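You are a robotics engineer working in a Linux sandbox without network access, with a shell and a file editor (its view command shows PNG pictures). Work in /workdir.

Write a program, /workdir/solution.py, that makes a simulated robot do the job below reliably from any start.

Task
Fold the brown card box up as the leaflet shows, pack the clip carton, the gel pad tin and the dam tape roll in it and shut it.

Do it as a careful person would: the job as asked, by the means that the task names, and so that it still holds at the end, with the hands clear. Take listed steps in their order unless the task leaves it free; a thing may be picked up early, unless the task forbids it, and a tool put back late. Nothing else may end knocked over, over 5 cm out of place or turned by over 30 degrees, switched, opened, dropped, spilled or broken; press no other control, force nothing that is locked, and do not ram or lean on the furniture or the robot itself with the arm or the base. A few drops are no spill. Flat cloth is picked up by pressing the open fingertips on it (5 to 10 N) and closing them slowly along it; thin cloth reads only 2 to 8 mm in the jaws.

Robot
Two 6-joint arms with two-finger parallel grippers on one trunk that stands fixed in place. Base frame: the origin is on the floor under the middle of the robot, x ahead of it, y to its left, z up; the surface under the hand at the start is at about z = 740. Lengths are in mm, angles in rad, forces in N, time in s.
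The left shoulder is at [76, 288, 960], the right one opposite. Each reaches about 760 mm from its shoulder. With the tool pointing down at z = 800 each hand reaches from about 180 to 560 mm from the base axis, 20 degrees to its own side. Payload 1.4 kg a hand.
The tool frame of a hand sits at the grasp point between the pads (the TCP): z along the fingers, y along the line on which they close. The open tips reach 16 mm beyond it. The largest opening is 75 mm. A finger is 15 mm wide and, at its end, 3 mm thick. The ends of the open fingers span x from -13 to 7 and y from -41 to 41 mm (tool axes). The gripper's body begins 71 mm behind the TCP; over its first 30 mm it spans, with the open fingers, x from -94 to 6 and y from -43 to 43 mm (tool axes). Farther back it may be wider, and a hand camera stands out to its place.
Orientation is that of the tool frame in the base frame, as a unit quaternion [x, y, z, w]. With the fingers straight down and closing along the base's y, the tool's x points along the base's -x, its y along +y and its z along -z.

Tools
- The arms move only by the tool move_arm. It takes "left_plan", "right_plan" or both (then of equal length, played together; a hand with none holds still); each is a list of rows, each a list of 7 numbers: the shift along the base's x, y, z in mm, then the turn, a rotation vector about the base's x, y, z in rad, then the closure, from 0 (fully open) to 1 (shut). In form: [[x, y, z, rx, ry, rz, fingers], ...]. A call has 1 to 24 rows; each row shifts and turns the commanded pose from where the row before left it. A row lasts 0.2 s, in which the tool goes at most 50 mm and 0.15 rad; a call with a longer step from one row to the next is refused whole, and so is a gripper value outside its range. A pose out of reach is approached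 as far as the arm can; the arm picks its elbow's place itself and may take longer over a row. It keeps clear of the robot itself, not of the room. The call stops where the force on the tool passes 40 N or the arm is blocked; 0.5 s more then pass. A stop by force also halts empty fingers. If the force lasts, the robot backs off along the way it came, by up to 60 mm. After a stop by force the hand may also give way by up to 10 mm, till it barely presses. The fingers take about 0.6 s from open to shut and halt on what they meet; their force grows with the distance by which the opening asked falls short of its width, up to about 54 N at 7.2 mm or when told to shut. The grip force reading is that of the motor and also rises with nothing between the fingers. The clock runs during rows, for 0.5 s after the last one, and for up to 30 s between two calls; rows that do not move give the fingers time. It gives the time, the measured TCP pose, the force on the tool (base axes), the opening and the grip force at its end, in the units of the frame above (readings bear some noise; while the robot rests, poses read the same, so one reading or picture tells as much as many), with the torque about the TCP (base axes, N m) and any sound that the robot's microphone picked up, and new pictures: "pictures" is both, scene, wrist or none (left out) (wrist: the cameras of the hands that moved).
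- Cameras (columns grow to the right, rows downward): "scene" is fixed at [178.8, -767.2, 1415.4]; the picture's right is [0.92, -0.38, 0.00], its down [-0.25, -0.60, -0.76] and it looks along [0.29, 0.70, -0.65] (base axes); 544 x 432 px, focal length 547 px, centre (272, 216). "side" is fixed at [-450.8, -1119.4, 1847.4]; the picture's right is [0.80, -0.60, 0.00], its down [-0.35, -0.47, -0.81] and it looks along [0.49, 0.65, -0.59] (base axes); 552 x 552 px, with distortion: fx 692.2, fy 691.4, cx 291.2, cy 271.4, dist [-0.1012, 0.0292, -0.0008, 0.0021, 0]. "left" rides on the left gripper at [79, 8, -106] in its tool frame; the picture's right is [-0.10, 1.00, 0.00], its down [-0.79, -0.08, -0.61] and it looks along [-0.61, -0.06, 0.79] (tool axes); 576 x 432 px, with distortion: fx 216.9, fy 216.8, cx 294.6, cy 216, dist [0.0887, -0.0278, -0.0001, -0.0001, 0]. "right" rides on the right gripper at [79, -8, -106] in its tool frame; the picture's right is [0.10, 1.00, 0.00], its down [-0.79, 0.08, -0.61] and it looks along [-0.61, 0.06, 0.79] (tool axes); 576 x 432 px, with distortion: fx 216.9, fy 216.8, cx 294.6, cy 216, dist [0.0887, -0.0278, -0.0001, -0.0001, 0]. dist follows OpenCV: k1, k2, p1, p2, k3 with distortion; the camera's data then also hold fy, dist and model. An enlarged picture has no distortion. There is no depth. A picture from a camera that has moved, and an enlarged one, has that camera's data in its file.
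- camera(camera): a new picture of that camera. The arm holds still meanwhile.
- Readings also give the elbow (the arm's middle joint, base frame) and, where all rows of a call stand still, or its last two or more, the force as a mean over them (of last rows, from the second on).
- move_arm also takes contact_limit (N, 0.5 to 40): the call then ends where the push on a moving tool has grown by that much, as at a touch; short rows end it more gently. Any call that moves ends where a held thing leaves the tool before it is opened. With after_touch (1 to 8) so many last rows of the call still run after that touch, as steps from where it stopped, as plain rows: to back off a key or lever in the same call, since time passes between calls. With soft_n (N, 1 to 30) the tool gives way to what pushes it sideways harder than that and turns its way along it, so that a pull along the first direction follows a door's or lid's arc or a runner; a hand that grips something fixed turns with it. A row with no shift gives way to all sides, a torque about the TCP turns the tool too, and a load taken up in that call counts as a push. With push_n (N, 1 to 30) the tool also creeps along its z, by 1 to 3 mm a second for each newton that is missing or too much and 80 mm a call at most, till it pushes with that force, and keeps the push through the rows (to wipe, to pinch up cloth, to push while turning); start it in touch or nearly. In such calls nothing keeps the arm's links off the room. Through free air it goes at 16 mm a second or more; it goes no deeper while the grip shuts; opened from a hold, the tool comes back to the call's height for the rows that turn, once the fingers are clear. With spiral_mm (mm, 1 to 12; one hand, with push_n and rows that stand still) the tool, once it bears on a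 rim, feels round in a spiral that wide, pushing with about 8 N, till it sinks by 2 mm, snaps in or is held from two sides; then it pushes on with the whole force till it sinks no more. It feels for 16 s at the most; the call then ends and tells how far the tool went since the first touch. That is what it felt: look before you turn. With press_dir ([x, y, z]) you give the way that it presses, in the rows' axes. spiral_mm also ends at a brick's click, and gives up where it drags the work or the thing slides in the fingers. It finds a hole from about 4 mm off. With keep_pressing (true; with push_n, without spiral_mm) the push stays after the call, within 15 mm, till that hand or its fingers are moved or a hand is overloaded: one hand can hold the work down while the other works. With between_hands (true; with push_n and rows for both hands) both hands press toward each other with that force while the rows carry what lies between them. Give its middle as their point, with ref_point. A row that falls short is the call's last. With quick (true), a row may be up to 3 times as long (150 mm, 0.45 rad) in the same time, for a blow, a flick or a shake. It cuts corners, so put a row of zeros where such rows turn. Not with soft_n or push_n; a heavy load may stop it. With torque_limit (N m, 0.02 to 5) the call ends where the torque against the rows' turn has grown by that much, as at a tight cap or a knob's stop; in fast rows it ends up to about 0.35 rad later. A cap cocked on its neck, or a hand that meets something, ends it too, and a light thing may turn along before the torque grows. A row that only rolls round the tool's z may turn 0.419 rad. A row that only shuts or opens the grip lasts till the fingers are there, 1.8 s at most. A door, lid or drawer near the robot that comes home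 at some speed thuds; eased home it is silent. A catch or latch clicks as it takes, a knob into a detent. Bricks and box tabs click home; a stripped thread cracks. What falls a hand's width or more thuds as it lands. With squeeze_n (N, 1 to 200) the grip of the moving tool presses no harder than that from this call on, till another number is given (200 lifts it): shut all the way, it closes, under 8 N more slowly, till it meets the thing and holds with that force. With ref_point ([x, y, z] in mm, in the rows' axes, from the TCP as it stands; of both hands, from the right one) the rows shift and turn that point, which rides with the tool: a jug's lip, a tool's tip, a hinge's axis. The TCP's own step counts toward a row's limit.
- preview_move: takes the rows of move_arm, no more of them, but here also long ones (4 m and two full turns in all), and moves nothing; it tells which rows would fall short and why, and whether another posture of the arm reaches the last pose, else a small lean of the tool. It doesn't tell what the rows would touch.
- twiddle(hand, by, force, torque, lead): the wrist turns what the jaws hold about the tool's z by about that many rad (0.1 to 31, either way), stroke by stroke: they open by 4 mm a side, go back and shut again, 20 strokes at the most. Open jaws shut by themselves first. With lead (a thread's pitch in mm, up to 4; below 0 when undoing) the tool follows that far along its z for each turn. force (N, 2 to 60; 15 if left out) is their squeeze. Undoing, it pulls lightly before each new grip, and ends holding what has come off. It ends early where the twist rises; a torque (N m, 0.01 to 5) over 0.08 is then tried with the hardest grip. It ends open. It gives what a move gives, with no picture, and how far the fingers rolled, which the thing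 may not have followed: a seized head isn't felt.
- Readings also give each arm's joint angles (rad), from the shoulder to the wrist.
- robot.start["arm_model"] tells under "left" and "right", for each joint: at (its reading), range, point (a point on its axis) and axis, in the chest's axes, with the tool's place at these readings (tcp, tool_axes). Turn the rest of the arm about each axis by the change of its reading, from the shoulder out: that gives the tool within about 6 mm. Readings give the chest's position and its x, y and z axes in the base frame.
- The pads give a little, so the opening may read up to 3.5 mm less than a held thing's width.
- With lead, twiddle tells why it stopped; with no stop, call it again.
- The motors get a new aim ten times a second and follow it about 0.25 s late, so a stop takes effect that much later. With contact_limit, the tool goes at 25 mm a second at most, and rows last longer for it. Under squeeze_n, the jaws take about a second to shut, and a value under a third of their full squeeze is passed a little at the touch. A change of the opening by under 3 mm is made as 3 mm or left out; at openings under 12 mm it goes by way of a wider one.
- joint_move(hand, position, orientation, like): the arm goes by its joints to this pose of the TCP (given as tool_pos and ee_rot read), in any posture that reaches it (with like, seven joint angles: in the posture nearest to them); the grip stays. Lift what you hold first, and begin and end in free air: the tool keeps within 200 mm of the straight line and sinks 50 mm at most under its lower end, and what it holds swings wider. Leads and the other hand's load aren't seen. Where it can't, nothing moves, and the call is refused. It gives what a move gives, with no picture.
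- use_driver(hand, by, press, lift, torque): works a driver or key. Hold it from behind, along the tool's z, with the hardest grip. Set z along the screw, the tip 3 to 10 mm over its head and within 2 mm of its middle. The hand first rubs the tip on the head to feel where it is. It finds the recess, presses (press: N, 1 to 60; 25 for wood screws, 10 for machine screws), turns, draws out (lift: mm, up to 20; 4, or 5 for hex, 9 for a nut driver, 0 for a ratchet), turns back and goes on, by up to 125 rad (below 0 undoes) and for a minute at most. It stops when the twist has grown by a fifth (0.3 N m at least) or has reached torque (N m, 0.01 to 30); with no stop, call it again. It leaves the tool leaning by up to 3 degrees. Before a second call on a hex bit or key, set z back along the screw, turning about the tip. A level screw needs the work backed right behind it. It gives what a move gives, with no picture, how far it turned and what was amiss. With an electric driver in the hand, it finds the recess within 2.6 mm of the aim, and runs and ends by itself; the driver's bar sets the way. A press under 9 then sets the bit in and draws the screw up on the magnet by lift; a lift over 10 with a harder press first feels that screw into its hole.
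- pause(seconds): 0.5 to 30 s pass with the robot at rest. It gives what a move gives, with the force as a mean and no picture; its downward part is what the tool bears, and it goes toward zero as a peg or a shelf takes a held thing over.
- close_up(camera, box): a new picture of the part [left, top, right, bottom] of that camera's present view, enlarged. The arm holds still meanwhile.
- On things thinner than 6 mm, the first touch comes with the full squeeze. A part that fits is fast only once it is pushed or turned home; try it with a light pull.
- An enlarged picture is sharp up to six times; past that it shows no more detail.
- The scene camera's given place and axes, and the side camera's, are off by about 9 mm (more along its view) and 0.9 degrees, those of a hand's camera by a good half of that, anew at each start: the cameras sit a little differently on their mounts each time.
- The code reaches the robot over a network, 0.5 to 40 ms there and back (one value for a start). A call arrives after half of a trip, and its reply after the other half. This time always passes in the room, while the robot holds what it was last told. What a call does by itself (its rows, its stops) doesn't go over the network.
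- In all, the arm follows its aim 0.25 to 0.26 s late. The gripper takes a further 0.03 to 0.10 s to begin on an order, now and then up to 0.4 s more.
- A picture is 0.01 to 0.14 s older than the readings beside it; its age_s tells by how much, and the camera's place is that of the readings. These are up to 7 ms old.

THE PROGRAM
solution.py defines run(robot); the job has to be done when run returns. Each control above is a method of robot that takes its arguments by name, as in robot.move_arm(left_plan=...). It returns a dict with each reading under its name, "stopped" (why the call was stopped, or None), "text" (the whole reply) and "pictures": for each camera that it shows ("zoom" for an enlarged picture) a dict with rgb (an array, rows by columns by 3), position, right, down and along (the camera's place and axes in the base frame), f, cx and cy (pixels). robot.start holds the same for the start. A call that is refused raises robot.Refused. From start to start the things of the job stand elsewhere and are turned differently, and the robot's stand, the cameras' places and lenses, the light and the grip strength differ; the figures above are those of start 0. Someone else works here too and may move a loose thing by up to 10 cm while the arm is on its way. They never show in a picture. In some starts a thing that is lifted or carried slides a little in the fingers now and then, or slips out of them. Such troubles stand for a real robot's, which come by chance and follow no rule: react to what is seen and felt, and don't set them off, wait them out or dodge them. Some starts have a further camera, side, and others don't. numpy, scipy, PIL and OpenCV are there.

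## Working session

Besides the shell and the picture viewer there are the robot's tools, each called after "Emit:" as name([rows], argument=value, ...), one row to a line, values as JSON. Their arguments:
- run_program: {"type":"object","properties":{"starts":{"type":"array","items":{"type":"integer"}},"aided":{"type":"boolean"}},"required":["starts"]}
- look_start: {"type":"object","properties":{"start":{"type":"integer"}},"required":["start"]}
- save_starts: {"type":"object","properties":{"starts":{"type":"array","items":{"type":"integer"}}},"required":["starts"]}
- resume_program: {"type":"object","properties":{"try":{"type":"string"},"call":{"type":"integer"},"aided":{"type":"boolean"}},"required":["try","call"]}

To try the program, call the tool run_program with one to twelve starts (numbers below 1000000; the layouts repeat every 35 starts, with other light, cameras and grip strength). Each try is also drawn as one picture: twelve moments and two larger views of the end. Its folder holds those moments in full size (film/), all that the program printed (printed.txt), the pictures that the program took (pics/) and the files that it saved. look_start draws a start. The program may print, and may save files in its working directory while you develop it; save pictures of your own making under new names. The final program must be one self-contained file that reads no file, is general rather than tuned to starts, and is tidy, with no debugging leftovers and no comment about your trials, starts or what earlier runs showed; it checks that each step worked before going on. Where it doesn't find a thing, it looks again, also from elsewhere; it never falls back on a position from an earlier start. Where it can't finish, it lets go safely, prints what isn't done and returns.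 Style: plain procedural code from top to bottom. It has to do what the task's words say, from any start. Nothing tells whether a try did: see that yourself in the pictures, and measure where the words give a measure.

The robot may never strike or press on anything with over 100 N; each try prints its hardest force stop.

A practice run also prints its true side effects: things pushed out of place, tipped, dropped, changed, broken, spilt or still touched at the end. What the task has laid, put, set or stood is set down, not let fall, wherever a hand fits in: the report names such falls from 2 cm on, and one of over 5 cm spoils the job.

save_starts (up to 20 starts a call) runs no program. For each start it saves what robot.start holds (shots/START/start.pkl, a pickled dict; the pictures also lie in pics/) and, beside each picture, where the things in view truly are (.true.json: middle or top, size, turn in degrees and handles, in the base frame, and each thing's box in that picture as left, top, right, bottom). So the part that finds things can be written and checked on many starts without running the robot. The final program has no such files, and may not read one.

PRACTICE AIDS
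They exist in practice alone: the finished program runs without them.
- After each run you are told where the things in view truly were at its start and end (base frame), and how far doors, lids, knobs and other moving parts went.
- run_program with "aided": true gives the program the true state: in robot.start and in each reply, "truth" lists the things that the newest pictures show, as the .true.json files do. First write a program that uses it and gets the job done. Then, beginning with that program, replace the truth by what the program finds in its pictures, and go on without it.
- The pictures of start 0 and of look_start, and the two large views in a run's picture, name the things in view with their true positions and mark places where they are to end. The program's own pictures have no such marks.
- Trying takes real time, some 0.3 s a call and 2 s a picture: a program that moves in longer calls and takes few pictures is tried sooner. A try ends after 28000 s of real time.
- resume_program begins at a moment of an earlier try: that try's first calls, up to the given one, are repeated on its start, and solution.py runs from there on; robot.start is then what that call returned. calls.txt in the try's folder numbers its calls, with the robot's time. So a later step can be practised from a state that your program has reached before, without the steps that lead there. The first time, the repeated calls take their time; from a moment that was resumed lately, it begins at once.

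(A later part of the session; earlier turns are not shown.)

```bash
cd /workdir && cat q5.py
```

```text
# ---------------------------------------------------------------- moving the box about

MIDDLE = vec(0, 56, 0)  # of the flat blank


def on_the_way(place, part):
    """The box so far along its way to a place (x, y, turn)."""
    box = S['box']
    first, last = box['p'] + box['R'] @ MIDDLE, vec(*place[:2], TABLE + 1.5) + about(UP, place[2]) @ MIDDLE
    R = about(UP, part * wrap(place[2] - heading(box['R'][:, 0]))) @ box['R']
    return dict(box, p=first + (last - first) * part - R @ MIDDLE, R=R)


def lies_at(place, reach, turn):
    return np.linalg.norm(S['box']['p'][:2] - place[:2]) < reach and abs(wrap(heading(S['box']['R'][:, 0]) - place[2])) < turn


def slide_blank(place):
    """Draw the flat blank towards a place with a fingertip of each hand, as far as one hold allows."""
    def spot(point, part):
        box = on_the_way(place, part)
        return box['p'] + box['R'] @ point + 3 * UP

    points = [vec(u, v, 0) for v in (-140, -95, -40, 10, 50, 95, 150, 210) for u in (-60, 0, 60)] + [vec(u, v, 0) for u in (-112, 112) for v in (-40, 40)]
    for share in (1, 0.7, 0.5, 0.3):
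        holds = {h: [] for h in HANDS}
        for h in HANDS:
            turns = [tool(b * SIDE[h], out, across * SIDE[h]) for b, out, across in ((0, -20, 25), (-50, -10, 20), (-60, 5, 15), (-40, -25, 35))]
            for point in points:
                path = [spot(point, part) for part in np.linspace(0, share, 4)]
                if min(p[0] for p in path) > S['edge'] + 15:
                    score, R = max(((min(ease(h, p - R @ TIP, R) for p in path), R) for R in turns), key=lambda pair: pair[0])
                    holds[h].append((score, point, R, np.array([balls(p - R @ TIP, R) for p in path])))
        pairs = [(min(a[0], b[0], gap_between(a[3], b[3]).min() / 50, np.linalg.norm(a[1] - b[1]) / 200,
                      (a[3][:, 0, 1] - b[3][:, 0, 1]).min() / 60), a, b) for a in holds['left'] for b in holds['right']]
        score, *chosen = max(pairs, key=lambda pair: pair[0], default=(0,))
        if score > 0.5:
            break
    else:
        raise Trouble('the blank lies out of the reach of both hands')
    point = {h: hold[1] for h, hold in zip(HANDS, chosen)}
    travel({h: way(spot(point[h], 0) + 10 * UP, hold[2], 1, at=TIP) for h, hold in zip(HANDS, chosen)})
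    move({h: [way(spot(point[h], 0)), way(force=-10 * UP)] for h in HANDS}, speed=40)
    pull = {h: 5 * unit(spot(point[h], share) - spot(point[h], 0.9 * share)) - 10 * UP for h in HANDS}
    move({h: [way(spot(point[h], part), force=pull[h]) for part in np.linspace(0, share, 9)[1:]] for h in HANDS}, speed=80)
    for _ in range(3):
        miss = {h: (spot(point[h], share) - place_of(h)) * [1, 1, 0] for h in HANDS}
        if max(map(np.linalg.norm, miss.values())) < 4:
            break
        move({h: way(force=S['arm'][h]['force'] + np.clip(0.3 * miss[h], -3, 3)) for h in HANDS})
    a, b = (place_of(h) for h in HANDS)
    R = about(UP, heading(a - b) - heading(point['left'] - point['right']))
    S['box'] = dict(flat_box(*((a + b - R @ (point['left'] + point['right'])) / 2)[:2], heading(R[:, 0])), angles=S['box']['angles'])
    move({h: [way(force=np.zeros(3)), way(tip + 80 * UP)] for h, tip in zip(HANDS, (a, b))})


def shift_by_side(place):
    """Take the box by a side wall and slide it towards a place, as far as one hold allows."""
    box = S['box']
    edges = (outline_points(box) - box['p']) @ box['R']
    holds = [(vec(u, v, 30), tool(bulge, 0, lean)) for u, name in ((-87, 'left side'), (87, 'right side')) if angle(name) > 70
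             for v in (-25, 0, 25) for bulge in (90, -90) for lean in range(-45, 46, 15)]
    holds = [(point, R) for point, R in holds if clearance(point, R, 34, edges[np.abs(edges[:, 0] - point[0]) > 9]) > 6]
    for share in (1, 0.7, 0.5, 0.3):
        boxes = [on_the_way(place, part) for part in np.linspace(0, share, 7)]
        checks = [(b['p'], b['R']) for b in boxes] + [(b['p'] + 110 * UP, b['R']) for b in (boxes[0], boxes[-1])]
        options = [(min(-3 * R[2, 2] - 1.5, *(ease(h, t + T @ point, T @ R) for t, T in checks)) - abs(point[1]) / 1000, h, point, R)
                   for h in HANDS for point, R in holds]
        score, hand, point, R = max(options, key=lambda option: option[0], default=[0] * 4)
        if score > 0.5:
            break
    else:
        raise Trouble('the box is out of reach')
    (p, turn), *poses = [(b['p'] + b['R'] @ point, b['R'] @ R) for b in boxes]
    travel({OTHER[hand]: parked(OTHER[hand]), hand: [way(p - 60 * turn[:, 2], turn, closure(34), at=np.zeros(3)), way(p)]})
    grip_card(hand)
    move({hand: [way(*pose, force=-2.5 * UP) for pose in poses]}, speed=100, turn=0.5)
    S['box'] = boxes[-1]
    let_go(hand, 26)


def grip_card(hand, least=0.8):
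    move({hand: way(grip=1)}, hold=4, squeeze_n=200)
    if not least < S['reply'][hand + '_width'] < least + 8:
        raise Trouble(f'the {hand} hand missed the card')


def on_front(box):
    return pose_on(box, 'base', vec(24, -65.5, 35), tool(0, -42))


def hold_front(place):
    """The right hand takes the tray by its front wall, sets it level, slides it to a place and holds it down there."""
    box = S['box']
    if 'right' not in S['busy']:
        p, R = on_front(box)
        travel({'right': way(p - 45 * R[:, 2], R, closure(44), at=np.zeros(3))})
        settle('right', within=2)
        move({'right': way(p)}, speed=60)
        grip_card('right', 5)
        S['busy'].add('right')
    level = [changed(box, base=tilt) for tilt in np.linspace(angle('base'), 0, 5)[1:]] * int(angle('base') > 3)
    S['box'] = changed(on_the_way(place, 1), base=0)
    move({'right': [way(*on_front(b)) for b in level] + [way(force=-3 * UP), way(*on_front(S['box'])), way(force=-12 * UP)]}, speed=80, turn=0.5)


def shift_by_front(place):
    hold_front(place)
    let_go('right')


# ---------------------------------------------------------------- moves about a crease

def work_at(name):
    """Take a panel's crease as the origin of `local`. Gives the hand on that panel's side, then the other."""
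    _, point, axis, _ = PANELS[name]
    along = S['box']['R'] @ [*axis, 0]
    out = np.cross(UP, along)
    along = along * np.sign(along[0])
    S['origin'], S['axes'] = S['box']['p'] + S['box']['R'] @ [*point, 0], np.column_stack([out, along, UP])
    return ('left', 'right') if out[1] > 0 else ('right', 'left')


def local(p=None, R=None, grip=None, force=None, at=None, seconds=0):
    """A way point in the crease's axes: out along the flat panel, along the crease away from the robot, and up."""
    axes = S['axes']
    mirror = vec(1, np.sign(np.linalg.det(axes)), 1)
    return way(None if p is None else S['origin'] + axes @ p, None if R is None else axes @ R * mirror, grip,
               None if force is None else axes @ force, None if at is None else at * mirror, seconds)


def local_place(hand):
    return (place_of(hand, S['arm'][hand]['at']) - S['origin']) @ S['axes']


def polar(radius, degrees, along=0):
    return vec(radius * np.cos(np.radians(degrees)), along, radius * np.sin(np.radians(degrees)))


def pad_corner(R, opening):
    """In the tool's axes, the lowest point of the pad's end on the finger that lies inside the crease."""
    return vec(6 * np.clip(-R[2, 0] / 0.1, -1, 1), -np.sign(R[0, 1]) * opening / 2, 16)


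def hold_down(hand, place, opening):
    """Press the card onto the table with both fingertips."""
    travel({hand: local(place + 12 * UP, tool(0, -40), closure(opening), at=TIP)})
    move({hand: [local(place + 4 * UP), local(force=-18 * UP)]}, speed=40)


def let_set():
    """Keep a crease bent for a while, so that it springs back less."""
    S['reply'] = S['robot'].pause(seconds=7)


# ---------------------------------------------------------------- folding

def pry_up(name):
    """Raise a flat panel's edge: one fingertip bears just inside the crease, the other nips the edge and rolls over it."""
    hand = work_at(name)[0]
    width, along = (47.2, 0) if name == 'inner wall' else (49.5, 25)
    R, opening, spot = tool(90, 4, -18), width + 13, vec(-7.5, along, 1.5)
    travel({hand: local(spot + 7.5 * UP, R, closure(opening), at=pad_corner(R, opening))})
    settle(hand)
    move({hand: [local(spot), local(force=-20 * UP)]}, speed=30)
    move({hand: local(grip=1)}, hold=6, squeeze_n=12)
    move({hand: local(spot, tool(90, -38, -18), at=pad_corner(R, S['reply'][hand + '_width']))}, turn=0.4, hold=12)
    move({hand: local(spot, tool(90, -22, -18))}, turn=0.4)
    move({hand: local(spot, grip=closure(70), at=pad_corner(R, 70), force=-3 * UP, seconds=0.8)}, squeeze_n=200)
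    S['box'] = changed(S['box'], **{name: 17})
    lift_off(hand)


def push_over(name):
    """Get a fingertip under a raised side wall and bend it far over, while the other hand holds the base down."""
    def pushing(degrees, force):
        radius = 49.5 * np.interp(degrees, [30, 110], [0.77, 0.68])
        return local(polar(radius, degrees - 7, 25), tool(90, np.interp(degrees, [50, 160], [50, 15])), force=polar(force, degrees + 90))

    (hand, holder), top, force = work_at(name), 146, 2.5
    travel({hand: local([61.5, 25, 8], tool(90, 50), 1, at=TIP)})
    hold_down(holder, vec(-112, 25, 0), 20)
    move({hand: [pushing(a, np.interp(a, [20, 60], [0, force])) for a in (17, 32, 47, 62)]}, speed=40)
    for aim in (80, 98, 116, 132, top, top):
        move({hand: pushing(aim, force + 0.3)}, speed=40)
        short = aim - 7 - heading(local_place(hand)[::2])
        force = np.clip(force + 0.15 * short, 1, 10)
        if aim == top and abs(short) < 3:
            break
    let_set()
    move({hand: [pushing(a, 0) for a in np.linspace(top, 74, 5)] + [local([60, 25, 90])]}, speed=60)
    S['box'] = changed(S['box'], **{name: 83})
    lift_off(holder)


def fold_ear(name):
    """Take an ear by its faces from above and turn it well past the right angle, while the other hand holds the blank down."""
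    s, end = np.sign(PANELS[name][3][0])
    hand, holder = work_at('back wall' if end > 0 else 'front wall')
    box, side, point, now, top, options = S['box'], PANELS[name][0], vec(119 * s, 112 * end, 0), angle(name), 153 if s < 0 else 163, []

    def turned(degrees, R):
        return pose_on(changed(box, **{name: degrees, side: max(angle(side), 88)}), name, point, R)

    for face in (1, -1):
        for lean in (0, -12, 12, -24, 24):
            for first in (0, 8, 16):
                R = about(UP, lean) @ frame([-s, 0, 0], [0, 0, face])
                poses = [turned(degrees, R) for degrees in np.linspace(now + first, top, 10)]
                score = min(ease(hand, p + lift * UP, turn) for p, turn in poses for lift in (0, 70))
                options.append((score - first / 100 - abs(lean) / 100, R, first, poses))
    _, R, first, ((_, turn), *poses) = max(options, key=lambda option: option[0])
    p = pose_on(changed(box, **{name: now + first}), name, point, R)[0]
    hold_down(holder, vec(-215, 25, 0), 60)
    travel({hand: [way(p + 50 * UP, turn, closure(44), at=np.zeros(3)), way(p)]})
    settle(hand)
    grip_card(hand)
    move({hand: [way(*pose) for pose in poses]}, turn=0.6, hold=3)
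    let_set()
    move({hand: [way(*turned(degrees, R)) for degrees in np.linspace(top, 94, 5)[1:]]}, turn=0.6)
    S['box'] = changed(box, **{name: 90})
    let_go(hand, 24, 50)
    lift_off(holder)


def follow(hand, point, most, speed=40):
    """Go to a way point against a springy load, and raise or lower the push by what the hand falls short of it."""
    move({hand: point}, speed=speed)
    arm = S['arm'][hand]
    force = arm['force'] + vec(0.08, 0.22, 0.35) * (point['p'] - place_of(hand, arm['at']))
    return S['axes'].T @ force * min(1, most / np.linalg.norm(force))


def roll_front(name):
    """Raise the front wall and roll the inner wall over the ears, while the other hand holds the box by a side wall."""
    def on_side(degrees):
        return pose_on(changed(S['box'], left_side=degrees), 'left side', vec(-112.5, 14, 0), about([0, -1, 0], 90) @ tool(-90, 0, 30))

    def fork(x, z, lean, opening, force):
        R = tool(90, lean)
        return local([x, 0, z], R, closure(opening), force, vec(0, -np.sign(R[0, 1]) * opening / 2, 16))

    hand, holder = work_at('front wall')
    p, R = on_side(min(angle('left side'), 82))
    travel({hand: local([114, 0, 6], tool(90, 50), 1, at=TIP), holder: [way(p - 75 * R[:, 2], R, closure(36), at=np.zeros(3)), way(p)]})
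    settle(holder)
    grip_card(holder)
    move({holder: way(force=-10 * UP)})
    move({hand: [local([94, 0, 6]), fork(83, 28, 50, 0, vec(-1, 0, 1)), fork(66, 46, 50, 0, vec(-1, 0, 1)), fork(40, 62, 50, 0, vec(-1.5, 0, 1))]}, speed=40)
    force = follow(hand, fork(18, 67, 45, 14, vec(-2, 0, 0)), 8)
    move({holder: way(*on_side(90.5))})
    for x, z, lean, opening, more in ((0, 69, 38, 30, (-2, 0)), (-14, 68, 30, 42, (-2, -2)), (-21, 62, 20, 46, (1, -3)), (-25, 52, 10, 44, (3, -1)),
                                      (-28, 39, 3, 40, (2, 1)), (-27, 27, 0, 35, (1, 1)), (-21, 16, 0, 26, (0, 0))):
        force = follow(hand, fork(x, z, lean, opening, force + [more[0], 0, more[1]]), 12)
    move({hand: local([-5, 0, 9], tool(90), closure(20), vec(0, 0, -4), TIP)}, speed=30)
    move({hand: local([-3.5, 0, 9], grip=1, force=-UP)}, hold=8)
    move({hand: way()}, hold=8, squeeze_n=8)
    move({hand: local([-3.5, 0, 2], force=-12 * UP)}, speed=10, hold=8)
    S['box'] = changed(S['box'], front_wall=90, wall_top=82, inner_wall=97, left_side=90, right_side=90, left_front_ear=90, right_front_ear=90)
    let_go(hand, 30, 90)
    let_go(holder, 30, 80)


def press_tabs(name):
    """Press on the rolled wall's top until its tabs click into the base."""
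    hand, heard = work_at('front wall')[0], ''
    travel({hand: local([-3.5, 0, 56], tool(160), 1, at=TIP)})
    settle(hand)
    move({hand: local([-3.5, 0, 50])}, speed=20)
    for force in (8, 15, 22, 26):
        move({hand: way(force=-force * UP)}, hold=4)
        heard += S['reply']['text']
        if 'click' in heard and force > 20:
            S['locked'], S['box'] = True, changed(S['box'], front_wall=90, wall_top=90, inner_wall=90)
            break
    lift_off(hand)


def raise_back(name):
    """Bend the back wall square to the base: the lid is held flat while the tray is rocked up onto the wall."""
    def pushing(degrees, force, radius=146):
        return local(polar(radius, 164 - degrees), tool(90, np.interp(degrees, [0, 90], [-58, -34])), 1, polar(-force, 170 - degrees), TIP)

    holder, hand = work_at(name)
    travel({holder: local([64, 0, 12], tool(180, 40), closure(20), at=TIP), hand: pushing(0, 0, 156)})
    move({holder: [local([64, 0, 4]), local(force=-18 * UP)]}, speed=40)
    move({hand: [pushing(0, 0), pushing(0, 4)]}, speed=30)
    move({hand: [pushing(degrees, 5) for degrees in np.linspace(5, 92, 13)]}, speed=60)
    let_set()
    move({hand: [pushing(degrees, 3) for degrees in np.linspace(85, 48, 6)] + [pushing(46, 0, 180)]}, speed=60)
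    S['box'] = changed(S['box'], base=38, back_wall=38)
    lift_off(holder)


def take_from_end(p, R, opening):
    """The left hand takes a part of the raised lid by its faces."""
    travel({'left': way(p - 45 * R[:, 2], R, closure(opening), at=np.zeros(3))})
    settle('left', within=2)
    move({'left': way(p)}, speed=60)
    grip_card('left')


def fold_wing(name):
    """Take a wing from the lid's end and turn it well past the right angle, while the tray is held."""
    box, s, top = S['box'], np.sign(PANELS[name][3][0][0]), 153
    point, R = vec(116 * s, 220, 0), about(UP, -10 * s) @ frame([0, -1, 0], [0, 0, -s])
    wall, lid, now = angle('back wall'), angle('lid'), angle(name)
    first = max(now, 25) if s < 0 else now

    def turned(degrees):
        part = np.clip((degrees - first) / 90, 0, 1)
        return pose_on(changed(box, back_wall=wall + 12 * part, lid=lid + 8 * part, **{name: degrees}), name, point, R)

    take_from_end(turned(now)[0], turned(first)[1], 56)
    move({'left': [way(*turned(degrees)) for degrees in np.linspace(first, top, 12)]}, turn=0.6)
    let_set()
    S['box'] = changed(box, lid=lid + 4, **{name: 92})
    move({'left': [way(*turned(degrees)) for degrees in np.linspace(top, 94, 5)[1:]] + [way(*pose_on(S['box'], name, point, R))]}, turn=0.6)
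    let_go('left', 30)


def fold_flap(name):
    """Take the flap and turn it over while the lid is lowered onto the table, which bears the strain."""
    box, top = S['box'], 112
    point, R = vec(0, 278, 0), about(UP, 30) @ frame([0, -1, 0], [0, 0, -1])
    wall, lid, now = angle('back wall'), angle('lid'), angle(name)

    def turned(part, flap):
        return pose_on(changed(box, base=wall * part, lid=lid + (15 - lid) * part, lid_flap=flap), name, point, R)

    take_from_end(*turned(0, now), 50)
    move({'left': [way(*turned(part, now + (top - now) * part)) for part in np.linspace(0, 1, 10)[1:]]}, speed=80, turn=0.5)
    let_set()
    move({'left': [way(*turned(part, top * (0.6 + 0.4 * part))) for part in np.linspace(1, 0, 7)[1:]]}, speed=80, turn=0.5)
    S['box'] = changed(box, lid_flap=0.6 * top)
    let_go('left', 30)


def behind_lid(wall, lid, force=None):
    """The way point of a hand with one fingertip on the lid and the other behind the back wall."""
    tip = polar(49.3, wall) + polar(58, wall + lid) + polar(2, wall + lid - 90)
    across = tip - polar(36, wall) - polar(2.5, wall - 90)
    R, opening = tool(90, min(66, 180 - heading(across[::2]))), np.linalg.norm(across) * (wall > 60)
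    return local(tip + [0, 66, 0], R, closure(opening), force, vec(0, np.sign(R[2, 1]) * opening / 2, 16))


def before_flap(lid, flap, off=0):
    return polar(49.3, 90) + polar(127.9, 90 + lid) + polar(24, 90 + lid + flap) + polar(2 + off, lid + flap, 54)


def shut_lid(name):
    """One hand bends the back wall and the lid over, while the other holds the box down and then tucks the flap in."""
    (behind, ahead), flap, force = work_at('back wall'), angle('lid flap'), 2.5
    travel({ahead: local([-100, 87, 58], tool(90, -50), 1, at=TIP), behind: dict(behind_lid(50, 0), p=local([170, 66, 55])['p'])})
    settle(ahead, behind)
    move({ahead: [local([-100, 87, 49]), local(force=-9 * UP)]}, speed=30)
    move({behind: [behind_lid(wall, lid, polar(push, wall + lid + 90)) for wall, lid, push in ((38, 0, 0), (55, 0, 0.3), (72, 2, 0.8), (90, 6, 1.5))]}, speed=60)
    for lid in (20, 34, 48, 59, 59, 59):
        aim = behind_lid(90, lid, polar(force, 190 + lid))
        move({behind: aim}, speed=40)
        short = (aim['p'] - place_of(behind, aim['at'])) @ S['axes'] @ polar(1, 180 + lid)
        if lid == 59 and abs(short) < 1.5:
            break
        force = np.clip(force + 0.25 * short, 1, 7)
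    move({behind: local(force=force * vec(-0.3, 0, -1))})
    move({ahead: [local(force=np.zeros(3)), local([-106, 87, 58]), local([-175, 87, 75]), local(before_flap(60, flap, 30), tool(90, -58)),
                  local(before_flap(60, flap, 8))]}, speed=80)
    pushes = [(degrees, (degrees - flap) / 12) for degrees in np.linspace(flap, 112, 4)]
    move({ahead: [local(before_flap(60, degrees), force=vec(push, 0, 0)) for degrees, push in pushes],
          behind: [local(force=vec(-0.7 * push - 0.3 * force, 0, -force)) for _, push in pushes]}, speed=30, hold=3)
    move({ahead: [local(before_flap(lid, 108)) for lid in (68, 76)], behind: [behind_lid(90, lid) for lid in (68, 76)]}, speed=20, hold=3)
    move({ahead: [local(force=np.zeros(3)), local([-170, 54, 75]), local([-150, 0, 115])], behind: local(force=vec(-1.5, 0, -4))}, speed=60)
    move({ahead: [local([-129, 0, 100], tool(90, -20)), local([-129, 0, 66])]})
    move({ahead: local([-129, 0, 50], force=-6 * UP), behind: behind_lid(90, 89, vec(-1, 0, -2))}, speed=20)
    let_set()
    S['box'] = changed(S['box'], back_wall=90, lid=89, lid_flap=90, left_lid_wing=90, right_lid_wing=90)
    move({behind: [local(force=np.zeros(3)), local([-30, 66, 110])]})
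    lift_off(ahead)
```

```bash
cd /workdir && cat q3.py q4.py q6.py
```

```text
# ---------------------------------------------------------------- room for the hands

BALLS = np.array([[0, 0, 5, 12], [-12, 0, -25, 22], [-30, 0, -52, 33], [-44, 0, -125, 64], [85, 0, -115, 22], [-44, 0, -175, 44]], float)


def balls(p, R):
    """The middles of balls that cover a hand with its TCP at p."""
    return p + BALLS[:, :3] @ R.T


def gap_between(a, b):
    return (np.linalg.norm(a[..., :, None, :] - b[..., None, :, :], axis=-1) - BALLS[:, 3:] - BALLS[:, 3]).min((-1, -2))


def ease(hand, p, R):
    """Above 0 where a pose of the TCP is in reach and clear of the robot's body, 1 where it is well so."""
    return min(margin(hand, p, R) / 0.3, ((balls(p, R)[:, 0] - BALLS[:, 3]).min() - 150) / 40, 1.0)


def clearance(p, R, opening, points):
    """About how far the nearest of some points is from the fingers, the body and the camera of a hand."""
    x, y, z = ((points - p) @ R).T
    y, up = np.abs(y), 16 - z
    finger = np.max([x - 6, (-6 - 0.6 * up - x) * 0.86, -up, up - 87, opening / 2 - y, y - opening / 2 - 3 - 0.22 * up], 0)
    body = np.max([x - 8, -100 - x, y - 46, 78 - up, up - 220], 0)
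    camera = np.max([x - 102, -x, y - 22, np.abs(up - 128) - 24], 0)
    return min(finger.min(), body.min(), camera.min())


def tool(bulge=0, out=0, across=0):
    """Tool axes: fingers down, their slanted edges towards the heading `bulge`, the wrist leant along the first and the second axis."""
    return about([0, 1, 0], out) @ about([-1, 0, 0], across) @ about(UP, bulge) @ DOWN


def closure(opening):
    return 1 - opening / 75


def between(hand, first, last, parts):
    """Poses of the fingertips on the straight line between two, turned as the joints can follow."""
    ends = [joints_for(hand, p - R @ TIP, R) for p, R in (first, last)]
    if ends[0] is None or ends[1] is None:
        raise Trouble(f'the {hand} hand does not reach {np.round(last[0])}')
    return [(first[0] + (last[0] - first[0]) * u, true_pose(hand, ends[0] + (ends[1] - ends[0]) * u)[1]) for u in parts]


def travel(ways, **options):
    """Take hands to their first way points over the top of the box, then along the rest."""
    points, legs = outline_points(S['box']), {}
    for h, path in ways.items():
        first, *rest = path if isinstance(path, list) else [path]
        arm = S['arm'][h]
        here, there = arm['p'] + arm['R'] @ TIP, first['p'] + first['R'] @ (TIP - first['at'])
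        aside = np.linalg.norm(points[:, None, :2] - np.linspace(here, there, 12)[:, :2], axis=2).min(1)
        top = max((points[:, 2] - np.maximum(aside - 90, 0)).max() + 35, TABLE + 80)
        here[2], there[2] = max(here[2], top), max(there[2], top)
        poses = between(h, (here, arm['R']), (there, first['R']), (0.25, 0.5, 0.75)) + [(there, first['R'])]
        legs[h] = [way(here, force=np.zeros(3), at=TIP), *(way(*pose, first['grip']) for pose in poses), first, *rest]
    move(legs, **options)


def parked(hand):
    return way([280, 380 * SIDE[hand], 900], DOWN, 0, np.zeros(3), TIP)


def lift_off(hand):
    move({hand: [way(force=np.zeros(3)), way(place_of(hand) + 90 * UP, at=TIP)]})


def let_go(hand, opening=34, back=60):
    """Open the fingers and draw them back along themselves."""
    arm = S['arm'][hand]
    move({hand: [way(force=np.zeros(3)), way(grip=closure(opening), seconds=0.8), way(arm['p'] - back * arm['R'][:, 2], at=np.zeros(3))]},
         squeeze_n=200)
    S['busy'].discard(hand)


def back_off():
    """After a mishap: both hands let go, draw back, and get their commands in step again."""
    S['busy'].clear()
    for h in HANDS:
        p, R = read_pose(h)
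        slack = np.clip(p - S['arm'][h]['sent'][0], -28, 28)
        grip = closure(min(S['reply'][h + '_width'] + 24, 75))
        away = (UP - R[:, 2]) * np.clip((TABLE + 200 - p[2]) / 8, 0, 9)
        rows = [[*map(float, slack), 0.0, 0.0, 0.0, S['arm'][h]['grip']]] + [[0.0] * 6 + [grip]] * 5 + [[*map(float, away), 0.0, 0.0, 0.0, grip]] * 5
        S['reply'] = S['robot'].move_arm(**{h + '_plan': rows}, squeeze_n=200)
        S['arm'][h]['grip'] = grip
        resync(h)


# ---------------------------------------------------------------- looking

def looking(hand):
    """The way point from which a hand's camera looks down aslant at the box, from the hand's own side."""
    s, middle = SIDE[hand], outline_points(S['box']).mean(0)
    return way([np.clip(middle[0] - 40, 330, 420), np.clip(middle[1], -80, 80) + 250 * s, 900], tool(80 * s, -10, 57 * s), 0, np.zeros(3), TIP)


def enlarged(camera, cam, points):
    """A close-up of the part of a camera's view that holds these points."""
    pixels = project(cam, points)
    low, high = np.clip(pixels.min(0) - 12, 0, cam['size']), np.clip(pixels.max(0) + 12, 0, cam['size'])
    half = cam['size'] * np.clip(((high - low) / cam['size']).max(), 0.18, 1) / 2
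    middle = np.clip((low + high) / 2, half, cam['size'] - half)
    return S['robot'].close_up(camera=camera, box=[int(v) for v in (*(middle - half), *(middle + half))])['pictures']['zoom']


def scene_camera(picture):
    return nudged(camera_of(picture), S['scene'])


def learn_scene(picture):
    """Find by how much the scene camera is off, from the flat blank's outline."""
    given, cam = camera_of(picture), scene_camera(picture)
    cam = align(align_roughly(cam, S['box'], 2.5), S['box'], (6, 4, 3, 2, 2))[0]
    close = camera_of(enlarged('scene', cam, outline_points(S['box'])))
    cam = align(dict(close, position=cam['position'], axes=cam['axes']), S['box'], (6, 4, 3, 3))[0]
    S['scene'] = np.r_[cam['position'] - given['position'], rotvec(cam['axes'] @ given['axes'].T)]


def calibrate():
    """Find the blank from afar, then learn from it where the fingers and all cameras truly are."""
    S['lens'] = {h: dict(hand_view(h, S['robot'].start['pictures'][h]), rgb=None) for h in HANDS}
    S['scene'] = np.zeros(6)
    move({h: parked(h) for h in HANDS}, pictures='scene')
    scene = S['reply']['pictures']['scene']
    S['box'], match = find_blank(camera_of(scene))
    S['spots'].append(vec(*S['box']['p'][:2], heading(S['box']['R'][:, 0])))
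    for h in HANDS:
        good = 0
        for p, R in viewing_poses(h, 10):
            travel({h: way(p, R, at=TIP)}, hold=3, pictures='wrist')
            good += learn_from(h, S['reply']['pictures'][h], 10 if good < 2 else 4)
            if good == 6:
                break
        travel({h: parked(h)})
    learn_scene(scene)
    S['edge'] = table_edge(scene_camera(scene))


def recheck_calibration():
    """Improve the calibration from the poses in which the hands will look, with the flat blank at its working place."""
    S['spots'].append(vec(*S['box']['p'][:2], heading(S['box']['R'][:, 0])))
    travel({h: looking(h) for h in HANDS}, hold=3, pictures='both')
    pictures = S['reply']['pictures']
    for h in HANDS:
        learn_from(h, pictures[h], 3)
    for h in HANDS:
        for p, R in viewing_poses(h, 2):
            travel({OTHER[h]: parked(OTHER[h]), h: way(p, R, 0, at=TIP)}, hold=3)
            learn_from(h, S['robot'].camera(camera=h)['pictures'][h], 3)
    travel({h: parked(h) for h in HANDS}, pictures='scene')
    learn_scene(S['reply']['pictures']['scene'])


def take_views():
    """Pictures of the box from the scene camera and both hands: the whole views, and close-ups."""
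    travel({h: way() if h in S['busy'] else looking(h) for h in HANDS if h not in S['busy']}, hold=3, pictures='both')
    pictures, points = S['reply']['pictures'], outline_points(S['box'])
    wide = {n: scene_camera(p) if n == 'scene' else in_base(hand_view(n, p)) for n, p in pictures.items() if n != 'side'}
    close = {n: enlarged(n, cam, points) for n, cam in wide.items()}
    return list(wide.values()), [scene_camera(p) if n == 'scene' else in_base(hand_view(n, p)) for n, p in close.items()]


def table_edge(cam):
    """The x of the table's front edge: the line across along which darker ground gives way to the table's own shade."""
    step, middle = 4, np.s_[:, 90:260]
    light, seen = (part[middle] for part in top_view(cam, np.log(cam['rgb'].mean(2, dtype=np.float32) + 5), TABLE, step))
    bare = seen & (cv2.erode(top_view(cam, card_mask(cam['rgb']), TABLE, step)[0][middle] * -1, np.ones((3, 3))) > 0.9)
    table = bare & (np.abs(light - np.median(light[85:140][bare[85:140]])) < 0.25)
    rise = (light[3:103] - light[:100] > 0.12) & table[3:103] & table[9:109] & ~table[:100] & seen[:100]
    return (np.convolve(rise.sum(1), np.ones(3), 'same').argmax() + 2) * step


# ---------------------------------------------------------------- carrying the things

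SIZES = {'clip carton': (70, 45, 21), 'gel pad tin': (51, 51, 19), 'dam tape roll': (54, 54, 18)}
PACKED = {'clip carton': (46, 2), 'gel pad tin': (-8, 26), 'dam tape roll': (-45, -20)}  # places on the box's base
SQUEEZE = 14
GRASP = 20  # the TCP's height over a held thing's underside


def is_round(name):
    return SIZES[name][0] == SIZES[name][1]


def thing_points(name, spot):
    """Points round the lower and the upper rim of a thing at a spot (x, y, z of its underside, turn)."""
    length, width, height = SIZES[name]
    ring = np.array([polar(1, degrees)[::2] for degrees in range(0, 360, 15)])
    if not is_round(name):
        ring /= np.abs(ring).max(1, keepdims=True)
    ring = ring * [length / 2, width / 2]
    return np.vstack([np.c_[ring, np.full(len(ring), z)] for z in (0, height)]) @ about(UP, spot[3]).T + spot[:3]


def obstacles(name):
    """Points on the raised parts of the box and on the other things."""
    points = outline_points(S['box'])
    return np.vstack([points[points[:, 2] > TABLE + 8]] + [thing_points(n, spot) for n, spot in S['things'].items() if n != name])


def holds_at(hand, name, spot, lean, opening, points):
    """The turns of the hand that can hold a thing at a spot, each with a mark for its reach and its room. A spot's turn may be left open."""
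    p, options = spot[:3] + GRASP * UP, []
    for turn in np.arange(-180, 180, 15) if is_round(name) or np.isnan(spot[3]) else spot[3] + vec(0, 180):
        R = about(UP, turn) @ tool(0, *lean)
        reach = min(ease(hand, p + lift * UP, R) for lift in (0, 75))
        if reach > 0.2:
            options.append((min(reach, clearance(p, R, opening, points) / 6), turn, R))
    return options


def route(hand, name, first, last):
    """Way points for a held thing between two poses of the TCP, as low over the table as the box and the other things allow."""
    points, options = obstacles(name), []
    far = points[:, 0].max() + 70
    for corners in ([], [(far, first[0][1]), (far, last[0][1])]):
        corners = np.array([first[0][:2], *corners, last[0][:2]])
        lengths = np.r_[0, np.cumsum(np.linalg.norm(np.diff(corners, axis=0), axis=1) + 1e-6)]
        parts, poses = np.linspace(0, 1, int(lengths[-1] / 30) + 6), []
        for part, (_, turned) in zip(parts, between(hand, *[(p + R @ TIP, R) for p, R in (first, last)], parts)):
            R = about(UP, heading(turned[:, 1]) - heading(first[1][:, 1])) @ first[1]
            p = vec(*(np.interp(part * lengths[-1], lengths, corners[:, i]) for i in (0, 1)), TABLE + GRASP + 18)
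            under = points[np.linalg.norm(points[:, :2] - p[:2], axis=1) < SIZES[name][0] / 2 + 25, 2]
            p[2] = max(p[2], under.max(initial=0) + GRASP + 14)
            while clearance(p, R, SIZES[name][1], points) < 12:
                p[2] += 8
            poses.append((p, R))
        heights = [p[2] for p, _ in poses]
        poses = [(vec(*p[:2], max(heights[max(i - 1, 0):i + 2])), R) for i, (p, R) in enumerate(poses)]
        if all(ease(hand, *pose) > 0.1 for pose in poses):
            options.append((max(heights) + lengths[-1] / 20, [way(*pose) for pose in poses]))
    return min(options, key=lambda option: option[0], default=(0, None))[1]


def plan_carry(name, goal):
    """The hand that suits best, and its axes at the start and at the goal. None where there is no way."""
    spot, points, options = S['things'][name], obstacles(name), []
    for lean in [(out, across) for across in (0, -8, 8, -16, 16) for out in (0, 15, -15, 30, -30, -42)]:
        for hand in HANDS:
            firsts = holds_at(hand, name, spot, lean, SIZES[name][1] + 16, points)
            lasts = holds_at(hand, name, goal, lean, SIZES[name][1] + 5, points) if firsts else []
            options += [(min(a[0], b[0]) - abs(lean[0]) / 100 - abs(lean[1]) / 30 - abs(wrap(a[1] - b[1])) / 600, hand, a[2], b[2]) for a in firsts for b in lasts]
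        if options and max(option[0] for option in options) > 0.75:
            break
    for score, hand, first, last in sorted(options, key=lambda option: -option[0])[:40:2]:
        if score > -0.6 and route(hand, name, (spot[:3] + GRASP * UP, first), (goal[:3] + GRASP * UP, last)):
            return hand, first, last


def carry(name, goal):
    """Pick a thing up and set it down at a spot."""
    width = SIZES[name][1]
    for _ in range(4):
        spot, plan = S['things'][name], plan_carry(name, goal)
        if plan is None:
            raise Trouble(f'no hand can carry the {name}')
        hand, first, last = plan
        travel({OTHER[hand]: parked(OTHER[hand]), hand: way(spot[:3] + (GRASP + 75) * UP, first, 0, at=np.zeros(3))}, hold=3)
        find_thing(name, hand)
        twist = 0 if is_round(name) else wrap(2 * (S['things'][name][3] - spot[3])) / 2
        if np.linalg.norm(S['things'][name][:2] - spot[:2]) < 10 and abs(twist) < 8:
            break
    else:
        raise Trouble(f'the {name} does not stay in its place')
    p, end, first = S['things'][name][:3] + GRASP * UP, goal[:3] + GRASP * UP, about(UP, twist) @ first
    path = route(hand, name, (p, first), (end, last))
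    if path is None:
        raise Trouble(f'there is no way for the {name}')
    move({hand: way(p + 30 * UP, first, closure(min(width + 18, 75)))})
    settle(hand, within=1.5)
    move({hand: way(p)}, speed=60)
    move({hand: way(grip=1)}, hold=6, squeeze_n=SQUEEZE)
    if not width - 8 < S['reply'][hand + '_width'] < width + 3:
        raise Trouble(f'the hand missed the {name}')
    move({hand: path + [way(end + 28 * UP, last)]}, speed=120)
    settle(hand)
    move({hand: [way(end), way(force=-1.5 * UP)]}, speed=40)
    S['things'][name] = vec(*goal[:3], heading(last[:, 1]) - 90)
    move({hand: [way(force=np.zeros(3)), way(grip=closure(width + 6), seconds=0.8), way(seconds=0.6), way(end + 70 * UP)]}, speed=80, squeeze_n=200)


def in_the_way(spot, place):
    """Whether a thing at this spot would be where the box is worked on, or where it passes on its way to a place."""
    swept = np.vstack([outline_points(on_the_way(place, part))[::3] for part in np.linspace(0, 1, 12)])
    return -385 < spot[1] < 330 or np.linalg.norm(swept[:, :2] - spot[:2], axis=1).min() < 65


def set_aside(name, place):
    """Carry a thing to the nearest free spot beside the working room."""
    here = S['things'][name]
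    spots = [vec(x, y, TABLE, np.nan) for x in np.arange(max(S['edge'] + 60, 300), 580, 35) for y in (-410, -450, -490, 350, 400, 450, 490)]
    spots = [spot for spot in spots if not in_the_way(spot, place)
             and all(np.linalg.norm(spot[:2] - other[:2]) > 100 for n, other in S['things'].items() if n != name)]
    for spot in sorted(spots, key=lambda spot: np.linalg.norm(spot[:2] - here[:2]) + abs(spot[0] - 420))[:8]:
        if plan_carry(name, spot):
            return carry(name, spot)
    raise Trouble(f'there is no free spot for the {name}')


def packed_spot(name):
    box = S['box']
    return vec(*(box['p'] + box['R'] @ [*PACKED[name], 1.5]), heading(box['R'][:, 1]))


def is_packed(name):
    points = (thing_points(name, S['things'][name]) - S['box']['p']) @ S['box']['R']
    return np.abs(points[:, 0]).max() < 78 and np.abs(points[:, 1] - 2).max() < 55


# ---------------------------------------------------------------- the job

def attempt(step, *arguments):
    """Try a step, draw back if it goes wrong, and look at the box."""
    before = S['box']
    try:
        step(*arguments)
    except (Trouble, S['robot'].Refused) as trouble:
        print(f'Trying again: {trouble}')
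        back_off()
    observe(before)


def clear_table(place):
    for name in SIZES:
        for _ in range(4):
            if not in_the_way(S['things'][name], place):
                break
            attempt(set_aside, name, place)
            find_things()
        else:
            raise Trouble(f'the {name} is in the way')


def bring_box(place, reach=18, turn=6):
    """Get the box to lie level at a place (x, y, turn)."""
    for _ in range(7):
        if lies_at(place, reach, turn) and angle('base') < 8:
            return
        if angle('back wall') > 20:
            attempt(shift_by_front, place)
        else:
            attempt(shift_by_side if max(angle('left side'), angle('right side')) > 70 else slide_blank, place)
    raise Trouble('the box could not be brought to its working place')


def fold(step, name, least, place):
    """Repeat a step, with the box at its place, until the panel is seen to stand at the least angle."""
    for _ in range(4):
        if angle(name) >= least:
            return
        if step is fold_wing:
            attempt(hold_front, place)
        else:
            bring_box(place)
        if step is not fold_wing or S['busy']:
            attempt(step, name)
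    if angle(name) < least:
        raise Trouble(f'the {name} is not folded')


def places():
    x = max(365, S['edge'] + 95)
    return vec(320, 0, -90), vec(x, 0, 0), vec(max(375, S['edge'] + 60), -30, 0)


def stage_start():
    calibrate()
    find_things()
    clear_table(places()[0])
    bring_box(places()[0], 12, 5)
    recheck_calibration()


def stage_sides():
    for name in ('left side', 'right side'):
        fold(pry_up, name, 11, places()[0])
        fold(push_over, name, 76, places()[0])


def stage_ears():
    for name in ('left back ear', 'right back ear', 'left front ear', 'right front ear'):
        fold(fold_ear, name, 84, vec(358, 0, 0))


def stage_front():
    fold(pry_up, 'inner wall', 11, places()[1])
    fold(roll_front, 'inner wall', 80, places()[1])
    fold(press_tabs, 'wall top', 88, places()[1])


def stage_back():
    fold(raise_back, 'back wall', 25, places()[1])
    fold(fold_wing, 'left lid wing', 82, vec(440, -150, 5))
    fold(fold_wing, 'right lid wing', 82, vec(400, -120, 20))
    attempt(shift_by_front, places()[2])
    fold(fold_flap, 'lid flap', 55, places()[2])


def stage_pack():
    for name in SIZES:
        for _ in range(4):
            bring_box(places()[2])
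            find_things()
            if is_packed(name):
                break
            attempt(carry, name, packed_spot(name))
        else:
            raise Trouble(f'the {name} is not packed')


def stage_shut():
    fold(shut_lid, 'lid', 86, places()[2])
    travel({h: parked(h) for h in HANDS})
```

```bash
cd /workdir && cat dev.py aid.py x.py dry.py obs.py mk.sh; ls runs | tail -8; ls start0/pics
```

```text
# ================= development aids
import pickle, os, time, sys
np.set_printoptions(precision=1, suppress=True, linewidth=200)
DEV = dict(calls=0, truth={}, log=[], obs=0, verbose=False)
LOG = open('log.txt', 'a') if 'runs' in os.getcwd() else sys.stdout
say = print
def print(*a, **k): say(*a, **k, file=LOG, flush=True)
class Spy:
    def __init__(s, robot): s.r = robot; s.start = robot.start; s.Refused = robot.Refused; note(robot.start)
    def __getattr__(s, name):
        def call(**kw):
            r = getattr(s.r, name)(**kw); DEV['calls'] += 1; note(r)
            if r.get('stopped') or 'short by' in r['text']: print('   STOP', DEV['calls'], where(), r['stopped'], [l[:200] for l in r['text'].split('\n') if 'short by' in l])
            for l in r['text'].split('\n'):
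                if 'heard' in l or 'click' in l: print('   SOUND', DEV['calls'], where(), l[:120])
            return r
        return call
def where():
    f = sys._getframe(1)
    while f and f.f_code.co_name in ('call', 'move', 'travel', 'where', 'settle', 'mv'): f = f.f_back
    return f'{f.f_code.co_name}:{f.f_lineno}'
def note(r):
    for t in r.get('truth', []) or []: DEV['truth'][t['name'].replace('brown card box', '').strip() or 'base'] = dict(t, call=DEV['calls'])
def save(name):
    pickle.dump(({k: v for k, v in S.items() if k != 'robot'}, DEV), open(f'ck_{name}.pkl', 'wb')); print('CHECKPOINT', name, 'call', DEV['calls'], 't', S['reply']['clock'], 'real', round(time.time() - T0))
def load(robot, path):
    s, d = pickle.load(open(path, 'rb')); S.clear(); S.update(s); DEV.update(d); S['robot'] = Spy(robot)
T0 = time.time()
short = lambda n: ''.join(w[0] for w in n.split()) if n != 'lid' else n
def truth(tag='', cam='scene'):
    if cam: S['robot'].camera(camera=cam)
    T = DEV['truth']; seen = DEV.setdefault('seen', {}); b = T['base']
    print('  T', DEV['calls'], tag, b['centre'], b['yaw'], b['tilt'], ' '.join(f"{short(k)}={t['now']}" for k, t in sorted(T.items()) if 'now' in t and abs(t['now'] - seen.get(k, 0)) > 1))
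    seen.update({k: t['now'] for k, t in T.items() if 'now' in t and abs(t['now'] - seen.get(k, 0)) > 1})
def true_box():
    T = DEV['truth']; tilted = T['base']['tilt'] > 4; P, Q = ([], []) if tilted else ([(0, 0)], [T['base']['centre'][:2]])
    for n in ('back wall',) if tilted else ('left side', 'right side', 'front wall', 'back wall'):
        if n in T and (tilted or T[n]['call'] == T['base']['call']): P.append(PANELS[n][1]); Q.append(T[n]['pivot'][:2])
    P = np.array(P, float); Q = np.array(Q, float)
    x = least_squares(lambda v: np.r_[((P @ about(UP, v[2])[:2, :2].T) + v[:2] - Q).ravel(), v[2] - T['base']['yaw']], [*Q[0], T['base']['yaw']]).x
    b = flat_box(*x)
    for n, i in INDEX.items():
        if n in T and 'now' in T[n]: b['angles'][i] = T[n]['now']
    if tilted: b['angles'][0] = T['base']['tilt']
    return b
def true_thing(n):
    t = DEV['truth'][n]; return vec(*t['centre'][:2], t['centre'][2] - SIZES[n][2] / 2, t.get('yaw', 0))
def record(kind, **data):
    DEV['obs'] += 1
    pickle.dump(dict(data, kind=kind, true=true_box(), off=DEV.get('off'), things={n: true_thing(n) for n in SIZES if n in DEV['truth']}, step=DEV.get('step'), truth=DEV['truth'],
                     S={k: v for k, v in S.items() if k in ('box', 'things', 'cal', 'scene', 'edge', 'lens', 'busy', 'locked')}, joints={h: read_joints(h) for h in HANDS}), open(f"obs_{DEV['obs']:03d}.pkl", 'wb'))
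def zoom(P, rad, name='scene'):
    c = camera_of(S['robot'].start['pictures'][name]) if 'pictures' in S['robot'].start and name in S['robot'].start['pictures'] else camera_of(DEV[name])
    return enlarged(name, c, np.asarray(P) + rad * np.vstack([np.eye(3), -np.eye(3)]))
def W(*v): b = S['box']; return b['p'] + b['R'] @ (vec(*v) - [0, 0, 1.5])
def hgap(): return round(float(gap_between(*[balls(*true_pose(h)) for h in HANDS])))
_move = move
def move(ways, **kw):
    if DEV['verbose'] and 'pictures' not in kw and sys._getframe(1).f_code.co_name in DEV['verbose']:
        _move(ways, pictures=DEV.get('pics', 'wrist'), **kw); r = S['reply']; A = S.get('axes', np.eye(3))
        print('    ', where(), *[f"| {h[0]} at {local_place(h)} err {(place_of(h, S['arm'][h]['at']) - S['arm'][h]['p'] - S['arm'][h]['R'] @ S['arm'][h]['at']) @ A} w {r[h + '_width']}" for h in ways], 'F', S['arm'][list(ways)[0]]['force'] @ A, 'gap', hgap(), end=''); truth(cam=None)
    else: _move(ways, **kw)
    if kw.get('squeeze_n') == SQUEEZE: print('   grasp', [(S['reply'][h + '_width'], S['reply'][h + '_grasp_force']) for h in ways])
_attempt = attempt
def attempt(step, *a):
    DEV['step'] = f"{step.__name__} {a[0]}"; save_quiet(); _attempt(step, *a)
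def save_quiet():
    pickle.dump(({k: v for k, v in S.items() if k != 'robot'}, DEV), open(f"ck_{DEV['calls']}.pkl", 'wb')); print('>', DEV['calls'], DEV['step'])
STAGES = ['start', 'sides', 'ears', 'front', 'back', 'pack', 'shut']
def stages(first='start', last='shut'):
    for n in STAGES[STAGES.index(first):STAGES.index(last) + 1]:
        globals()['stage_' + n](); save(n)
def start(robot):
    begin(Spy(robot)); DEV.update(robot.start['pictures'])
# ---- truth in place of vision
def set_off(): DEV['off'] = S['box']['p'] - true_box()['p']; print('off', DEV['off'], round(wrap(heading(S['box']['R'][:, 0]) - heading(true_box()['R'][:, 0])), 2), 'scene', S['scene'][:3], np.degrees(S['scene'][3:]))
_calibrate, _recheck = calibrate, recheck_calibration
def calibrate(): _calibrate(); set_off(); print('edge', S['edge'], 'box', S['spots'])
def recheck_calibration(): _recheck(); set_off()
def observe(*before):
    wide, close = take_views(); record('box', wide=wide, close=close, before=before); truth(cam=None)
    S['box'] = true_box(); S['box']['p'] += DEV['off']
def find_things():
    travel({h: parked(h) for h in HANDS}, hold=3, pictures='both'); P = S['reply']['pictures']
    record('things', wide=[scene_camera(P['scene'])] + [in_base(hand_view(h, P[h])) for h in HANDS])
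    for n in SIZES:
        new = true_thing(n) + [*DEV['off'], 0]
        if n not in S['things'] or np.linalg.norm(new[:3] - S['things'][n][:3]) > 1: print('   thing', n, new, 'expected', S['things'].get(n), DEV['truth'][n].get('tilt'))
        S['things'][n] = new
def find_thing(name, hand):
    P = S['robot'].camera(camera=hand)['pictures']; record('thing', wide=[in_base(hand_view(hand, P[hand]))], name=name, hand=hand)
    S['things'][name] = true_thing(name) + [*DEV['off'], 0]
def run(robot):
    load(robot,'/workdir/runs/064_start12/ck_308.pkl'); DEV['verbose']=['roll_front','follow']
    try: roll_front('inner wall'); truth()
    except Trouble as e: print(e)
"""python dry.py LAYOUTS [-v] [-eEDGE]: plays all stages with ideal outcomes"""
import sys,pickle,numpy as np,os,io,contextlib,json,glob,time
from scipy.spatial.transform import Rotation as Rot
G={}; exec(''.join(open('/workdir/'+f).read() for f in 'q1.py q2.py q3.py q4.py q5.py q6.py'.split()),G); S=G['S']
np.set_printoptions(precision=0,suppress=True,linewidth=200)
EDGES=dict(zip(range(23),[176,180,176,212,324,310,284,290,300,220,164,244,172,212,316,188,184,220,140,232,232,290,188]))
class Fake:
    class Refused(Exception): pass
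    def __getattr__(s,n): return lambda **kw: dict(S['reply'],stopped=None,text='click')
om=G['move']
GX,GY=[a.ravel() for a in np.meshgrid(np.arange(-140,140,8.),np.arange(-180,290,8.))]
def surface():
    T,t=G['panel_frames'](S['box'])
    return np.vstack([G['outline_points'](S['box'])]+[np.c_[GX,GY][G['within'](p[3],GX,GY)]@T[i][:,:2].T+t[i] for i,p in enumerate(G['PANELS'].values())])
SEEN=set()
def mv(ways,**kw):
    w={h:x if isinstance(x,list) else [x] for h,x in ways.items()}
    path=G['sample'](w,kw.get('speed',200),kw.get('turn',.65)); info=[]; pts=surface(); bad=False
    fr=sys._getframe(1); trav=fr.f_code.co_name=='travel'
    while fr.f_code.co_name in('travel','lift_off','let_go','hold_down','take_from_end','grip_card'): fr=fr.f_back
    ln=f'{fr.f_lineno} {fr.f_code.co_name}{" travel"*trav}'
    for h in path:
        m=min(G['margin'](h,s['p'],s['R']) for s in path[h]); e=min((G['balls'](s['p'],s['R'])[:,0]-G['BALLS'][:,3]).min() for s in path[h])
        c=min(G['clearance'](s['p'],s['R'],75*(1-s['grip']),pts[np.linalg.norm((pts-s['p']-s['R']@[0,0,16])@s['R']*[1,0.4,1],axis=1)>32]) for s in path[h]) if trav else 99
        info.append(f'{h[0]} m={m:.2f} x={e:.0f} c={c:.0f}'); bad|=m<.08 or e<145 or c<2
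    n=len(next(iter(path.values()))); pose=lambda h,i:(path[h][i] if h in path else S['arm'][h])
    g=min(G['gap_between'](*[G['balls'](pose(h,i)['p'],pose(h,i)['R']) for h in G['HANDS']]) for i in range(n)); bad|=g<15
    if (bad and ln not in SEEN) or '-v' in sys.argv: print(f"{'!!' if bad else '  '} {STEP[0]} {ln} {info} gap={g:.0f} {[np.round(path[h][-1]['p']) for h in path]}")
    if bad and '-a' not in sys.argv: SEEN.add(ln)
    try: om(ways,**kw)
    except G['Trouble'] as e:
        print('   ',ln,e)
        for h in path: S['arm'][h].update(path[h][-1])
    r=S['reply']=dict(S['reply']); S['n']=S.get('n',0)+1
    for h in path:
        a=S['arm'][h]; q=G['joints_for'](h,a['p'],a['R'])
        if q is None: continue
        p,R=G['forward'](h,q)[:2]
        r[h+'_tool_pos']=p; r[h+'_ee_rot']=Rot.from_matrix(R).as_quat(); r[h+'_width']={14:sys._getframe(1).f_locals.get('width'),12:50}.get(kw.get('squeeze_n'),6)
G['move']=mv; STEP=['']
for n in ('settle','find_thing'): G[n]=lambda *a,**k:None
G['observe']=lambda *a:G['travel']({h:G['looking'](h) for h in G['HANDS'] if h not in S['busy']})
G['find_things']=lambda *a:G['travel']({h:G['parked'](h) for h in G['HANDS']})
def attempt(step,*a):
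    STEP[0]=f'{step.__name__}({a[0]})'; t=time.time()
    try: step(*a)
    except G['Trouble'] as e: print('TROUBLE',STEP[0],e)
    G['observe'](); LOG.append(step.__name__[:9]+(f'[{time.time()-t:.0f}s]' if time.time()-t>5 else ''))
G['attempt']=attempt
last=([a[2:] for a in sys.argv if a[:2]=='-s']+['shut'])[0]
for n in eval(sys.argv[1]):
    st=pickle.load(open(f'/workdir/shots/{n}/start.pkl','rb')); T={}; LOG=[]
    for f in glob.glob(f'/workdir/shots/{n}/pics/*.true.json'):
        for t in json.load(open(f))['things']: T[t['name']]=t
    F=Fake(); F.start=st; G['begin'](F); b=T['brown card box']; S['box']=G['flat_box'](*b['centre'][:2],b['yaw']); S['edge']=EDGES[n]
    S['things']={k:np.array([*T[k]['centre'][:2],740,T[k]['yaw']]) for k in G['SIZES']}
    print('== layout',n); G['move']({h:G['parked'](h) for h in G['HANDS']})
    try:
        G['clear_table'](G['places']()[0]); G['bring_box'](G['places']()[0],12,5); print(LOG,{k[:3]:v for k,v in S['things'].items()})
        for s in ['sides','ears','front','back','pack','shut'][:['start','sides','ears','front','back','pack','shut'].index(last)]: G['stage_'+s]()
    except G['Trouble'] as e: print('GAVE UP',e,LOG)
"""python obs.py RUN numbers [scale]: sheet of the recorded views"""
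import sys,pickle,glob,numpy as np,cv2
run=glob.glob(f'runs/{sys.argv[1]}*')[0]; sc=float(sys.argv[3]) if len(sys.argv)>3 else .5; rows=[]
for n in eval(sys.argv[2]):
    o=pickle.load(open(f'{run}/obs_{n:03d}.pkl','rb')); print(n,o['kind'],o['step'])
    ims=[cv2.resize(c['rgb'][...,::-1],(int(576*sc),int(432*sc)),interpolation=cv2.INTER_AREA) for c in (o.get('close') if len(sys.argv)>4 else o['wide'])]
    rows.append(np.hstack(ims+[ims[0]*0]*(3-len(ims))))
cv2.imwrite('pics/s.png',np.vstack(rows))
#!/bin/bash
cat "$@" > /workdir/solution.py
061_start12
062_start12
063_start12
063_start4
064_start12
064_start8
065_start12
066_start12
000_left.json
000_left.png
000_right.json
000_right.png
000_scene.json
000_scene.png
000_side.json
000_side.png
```

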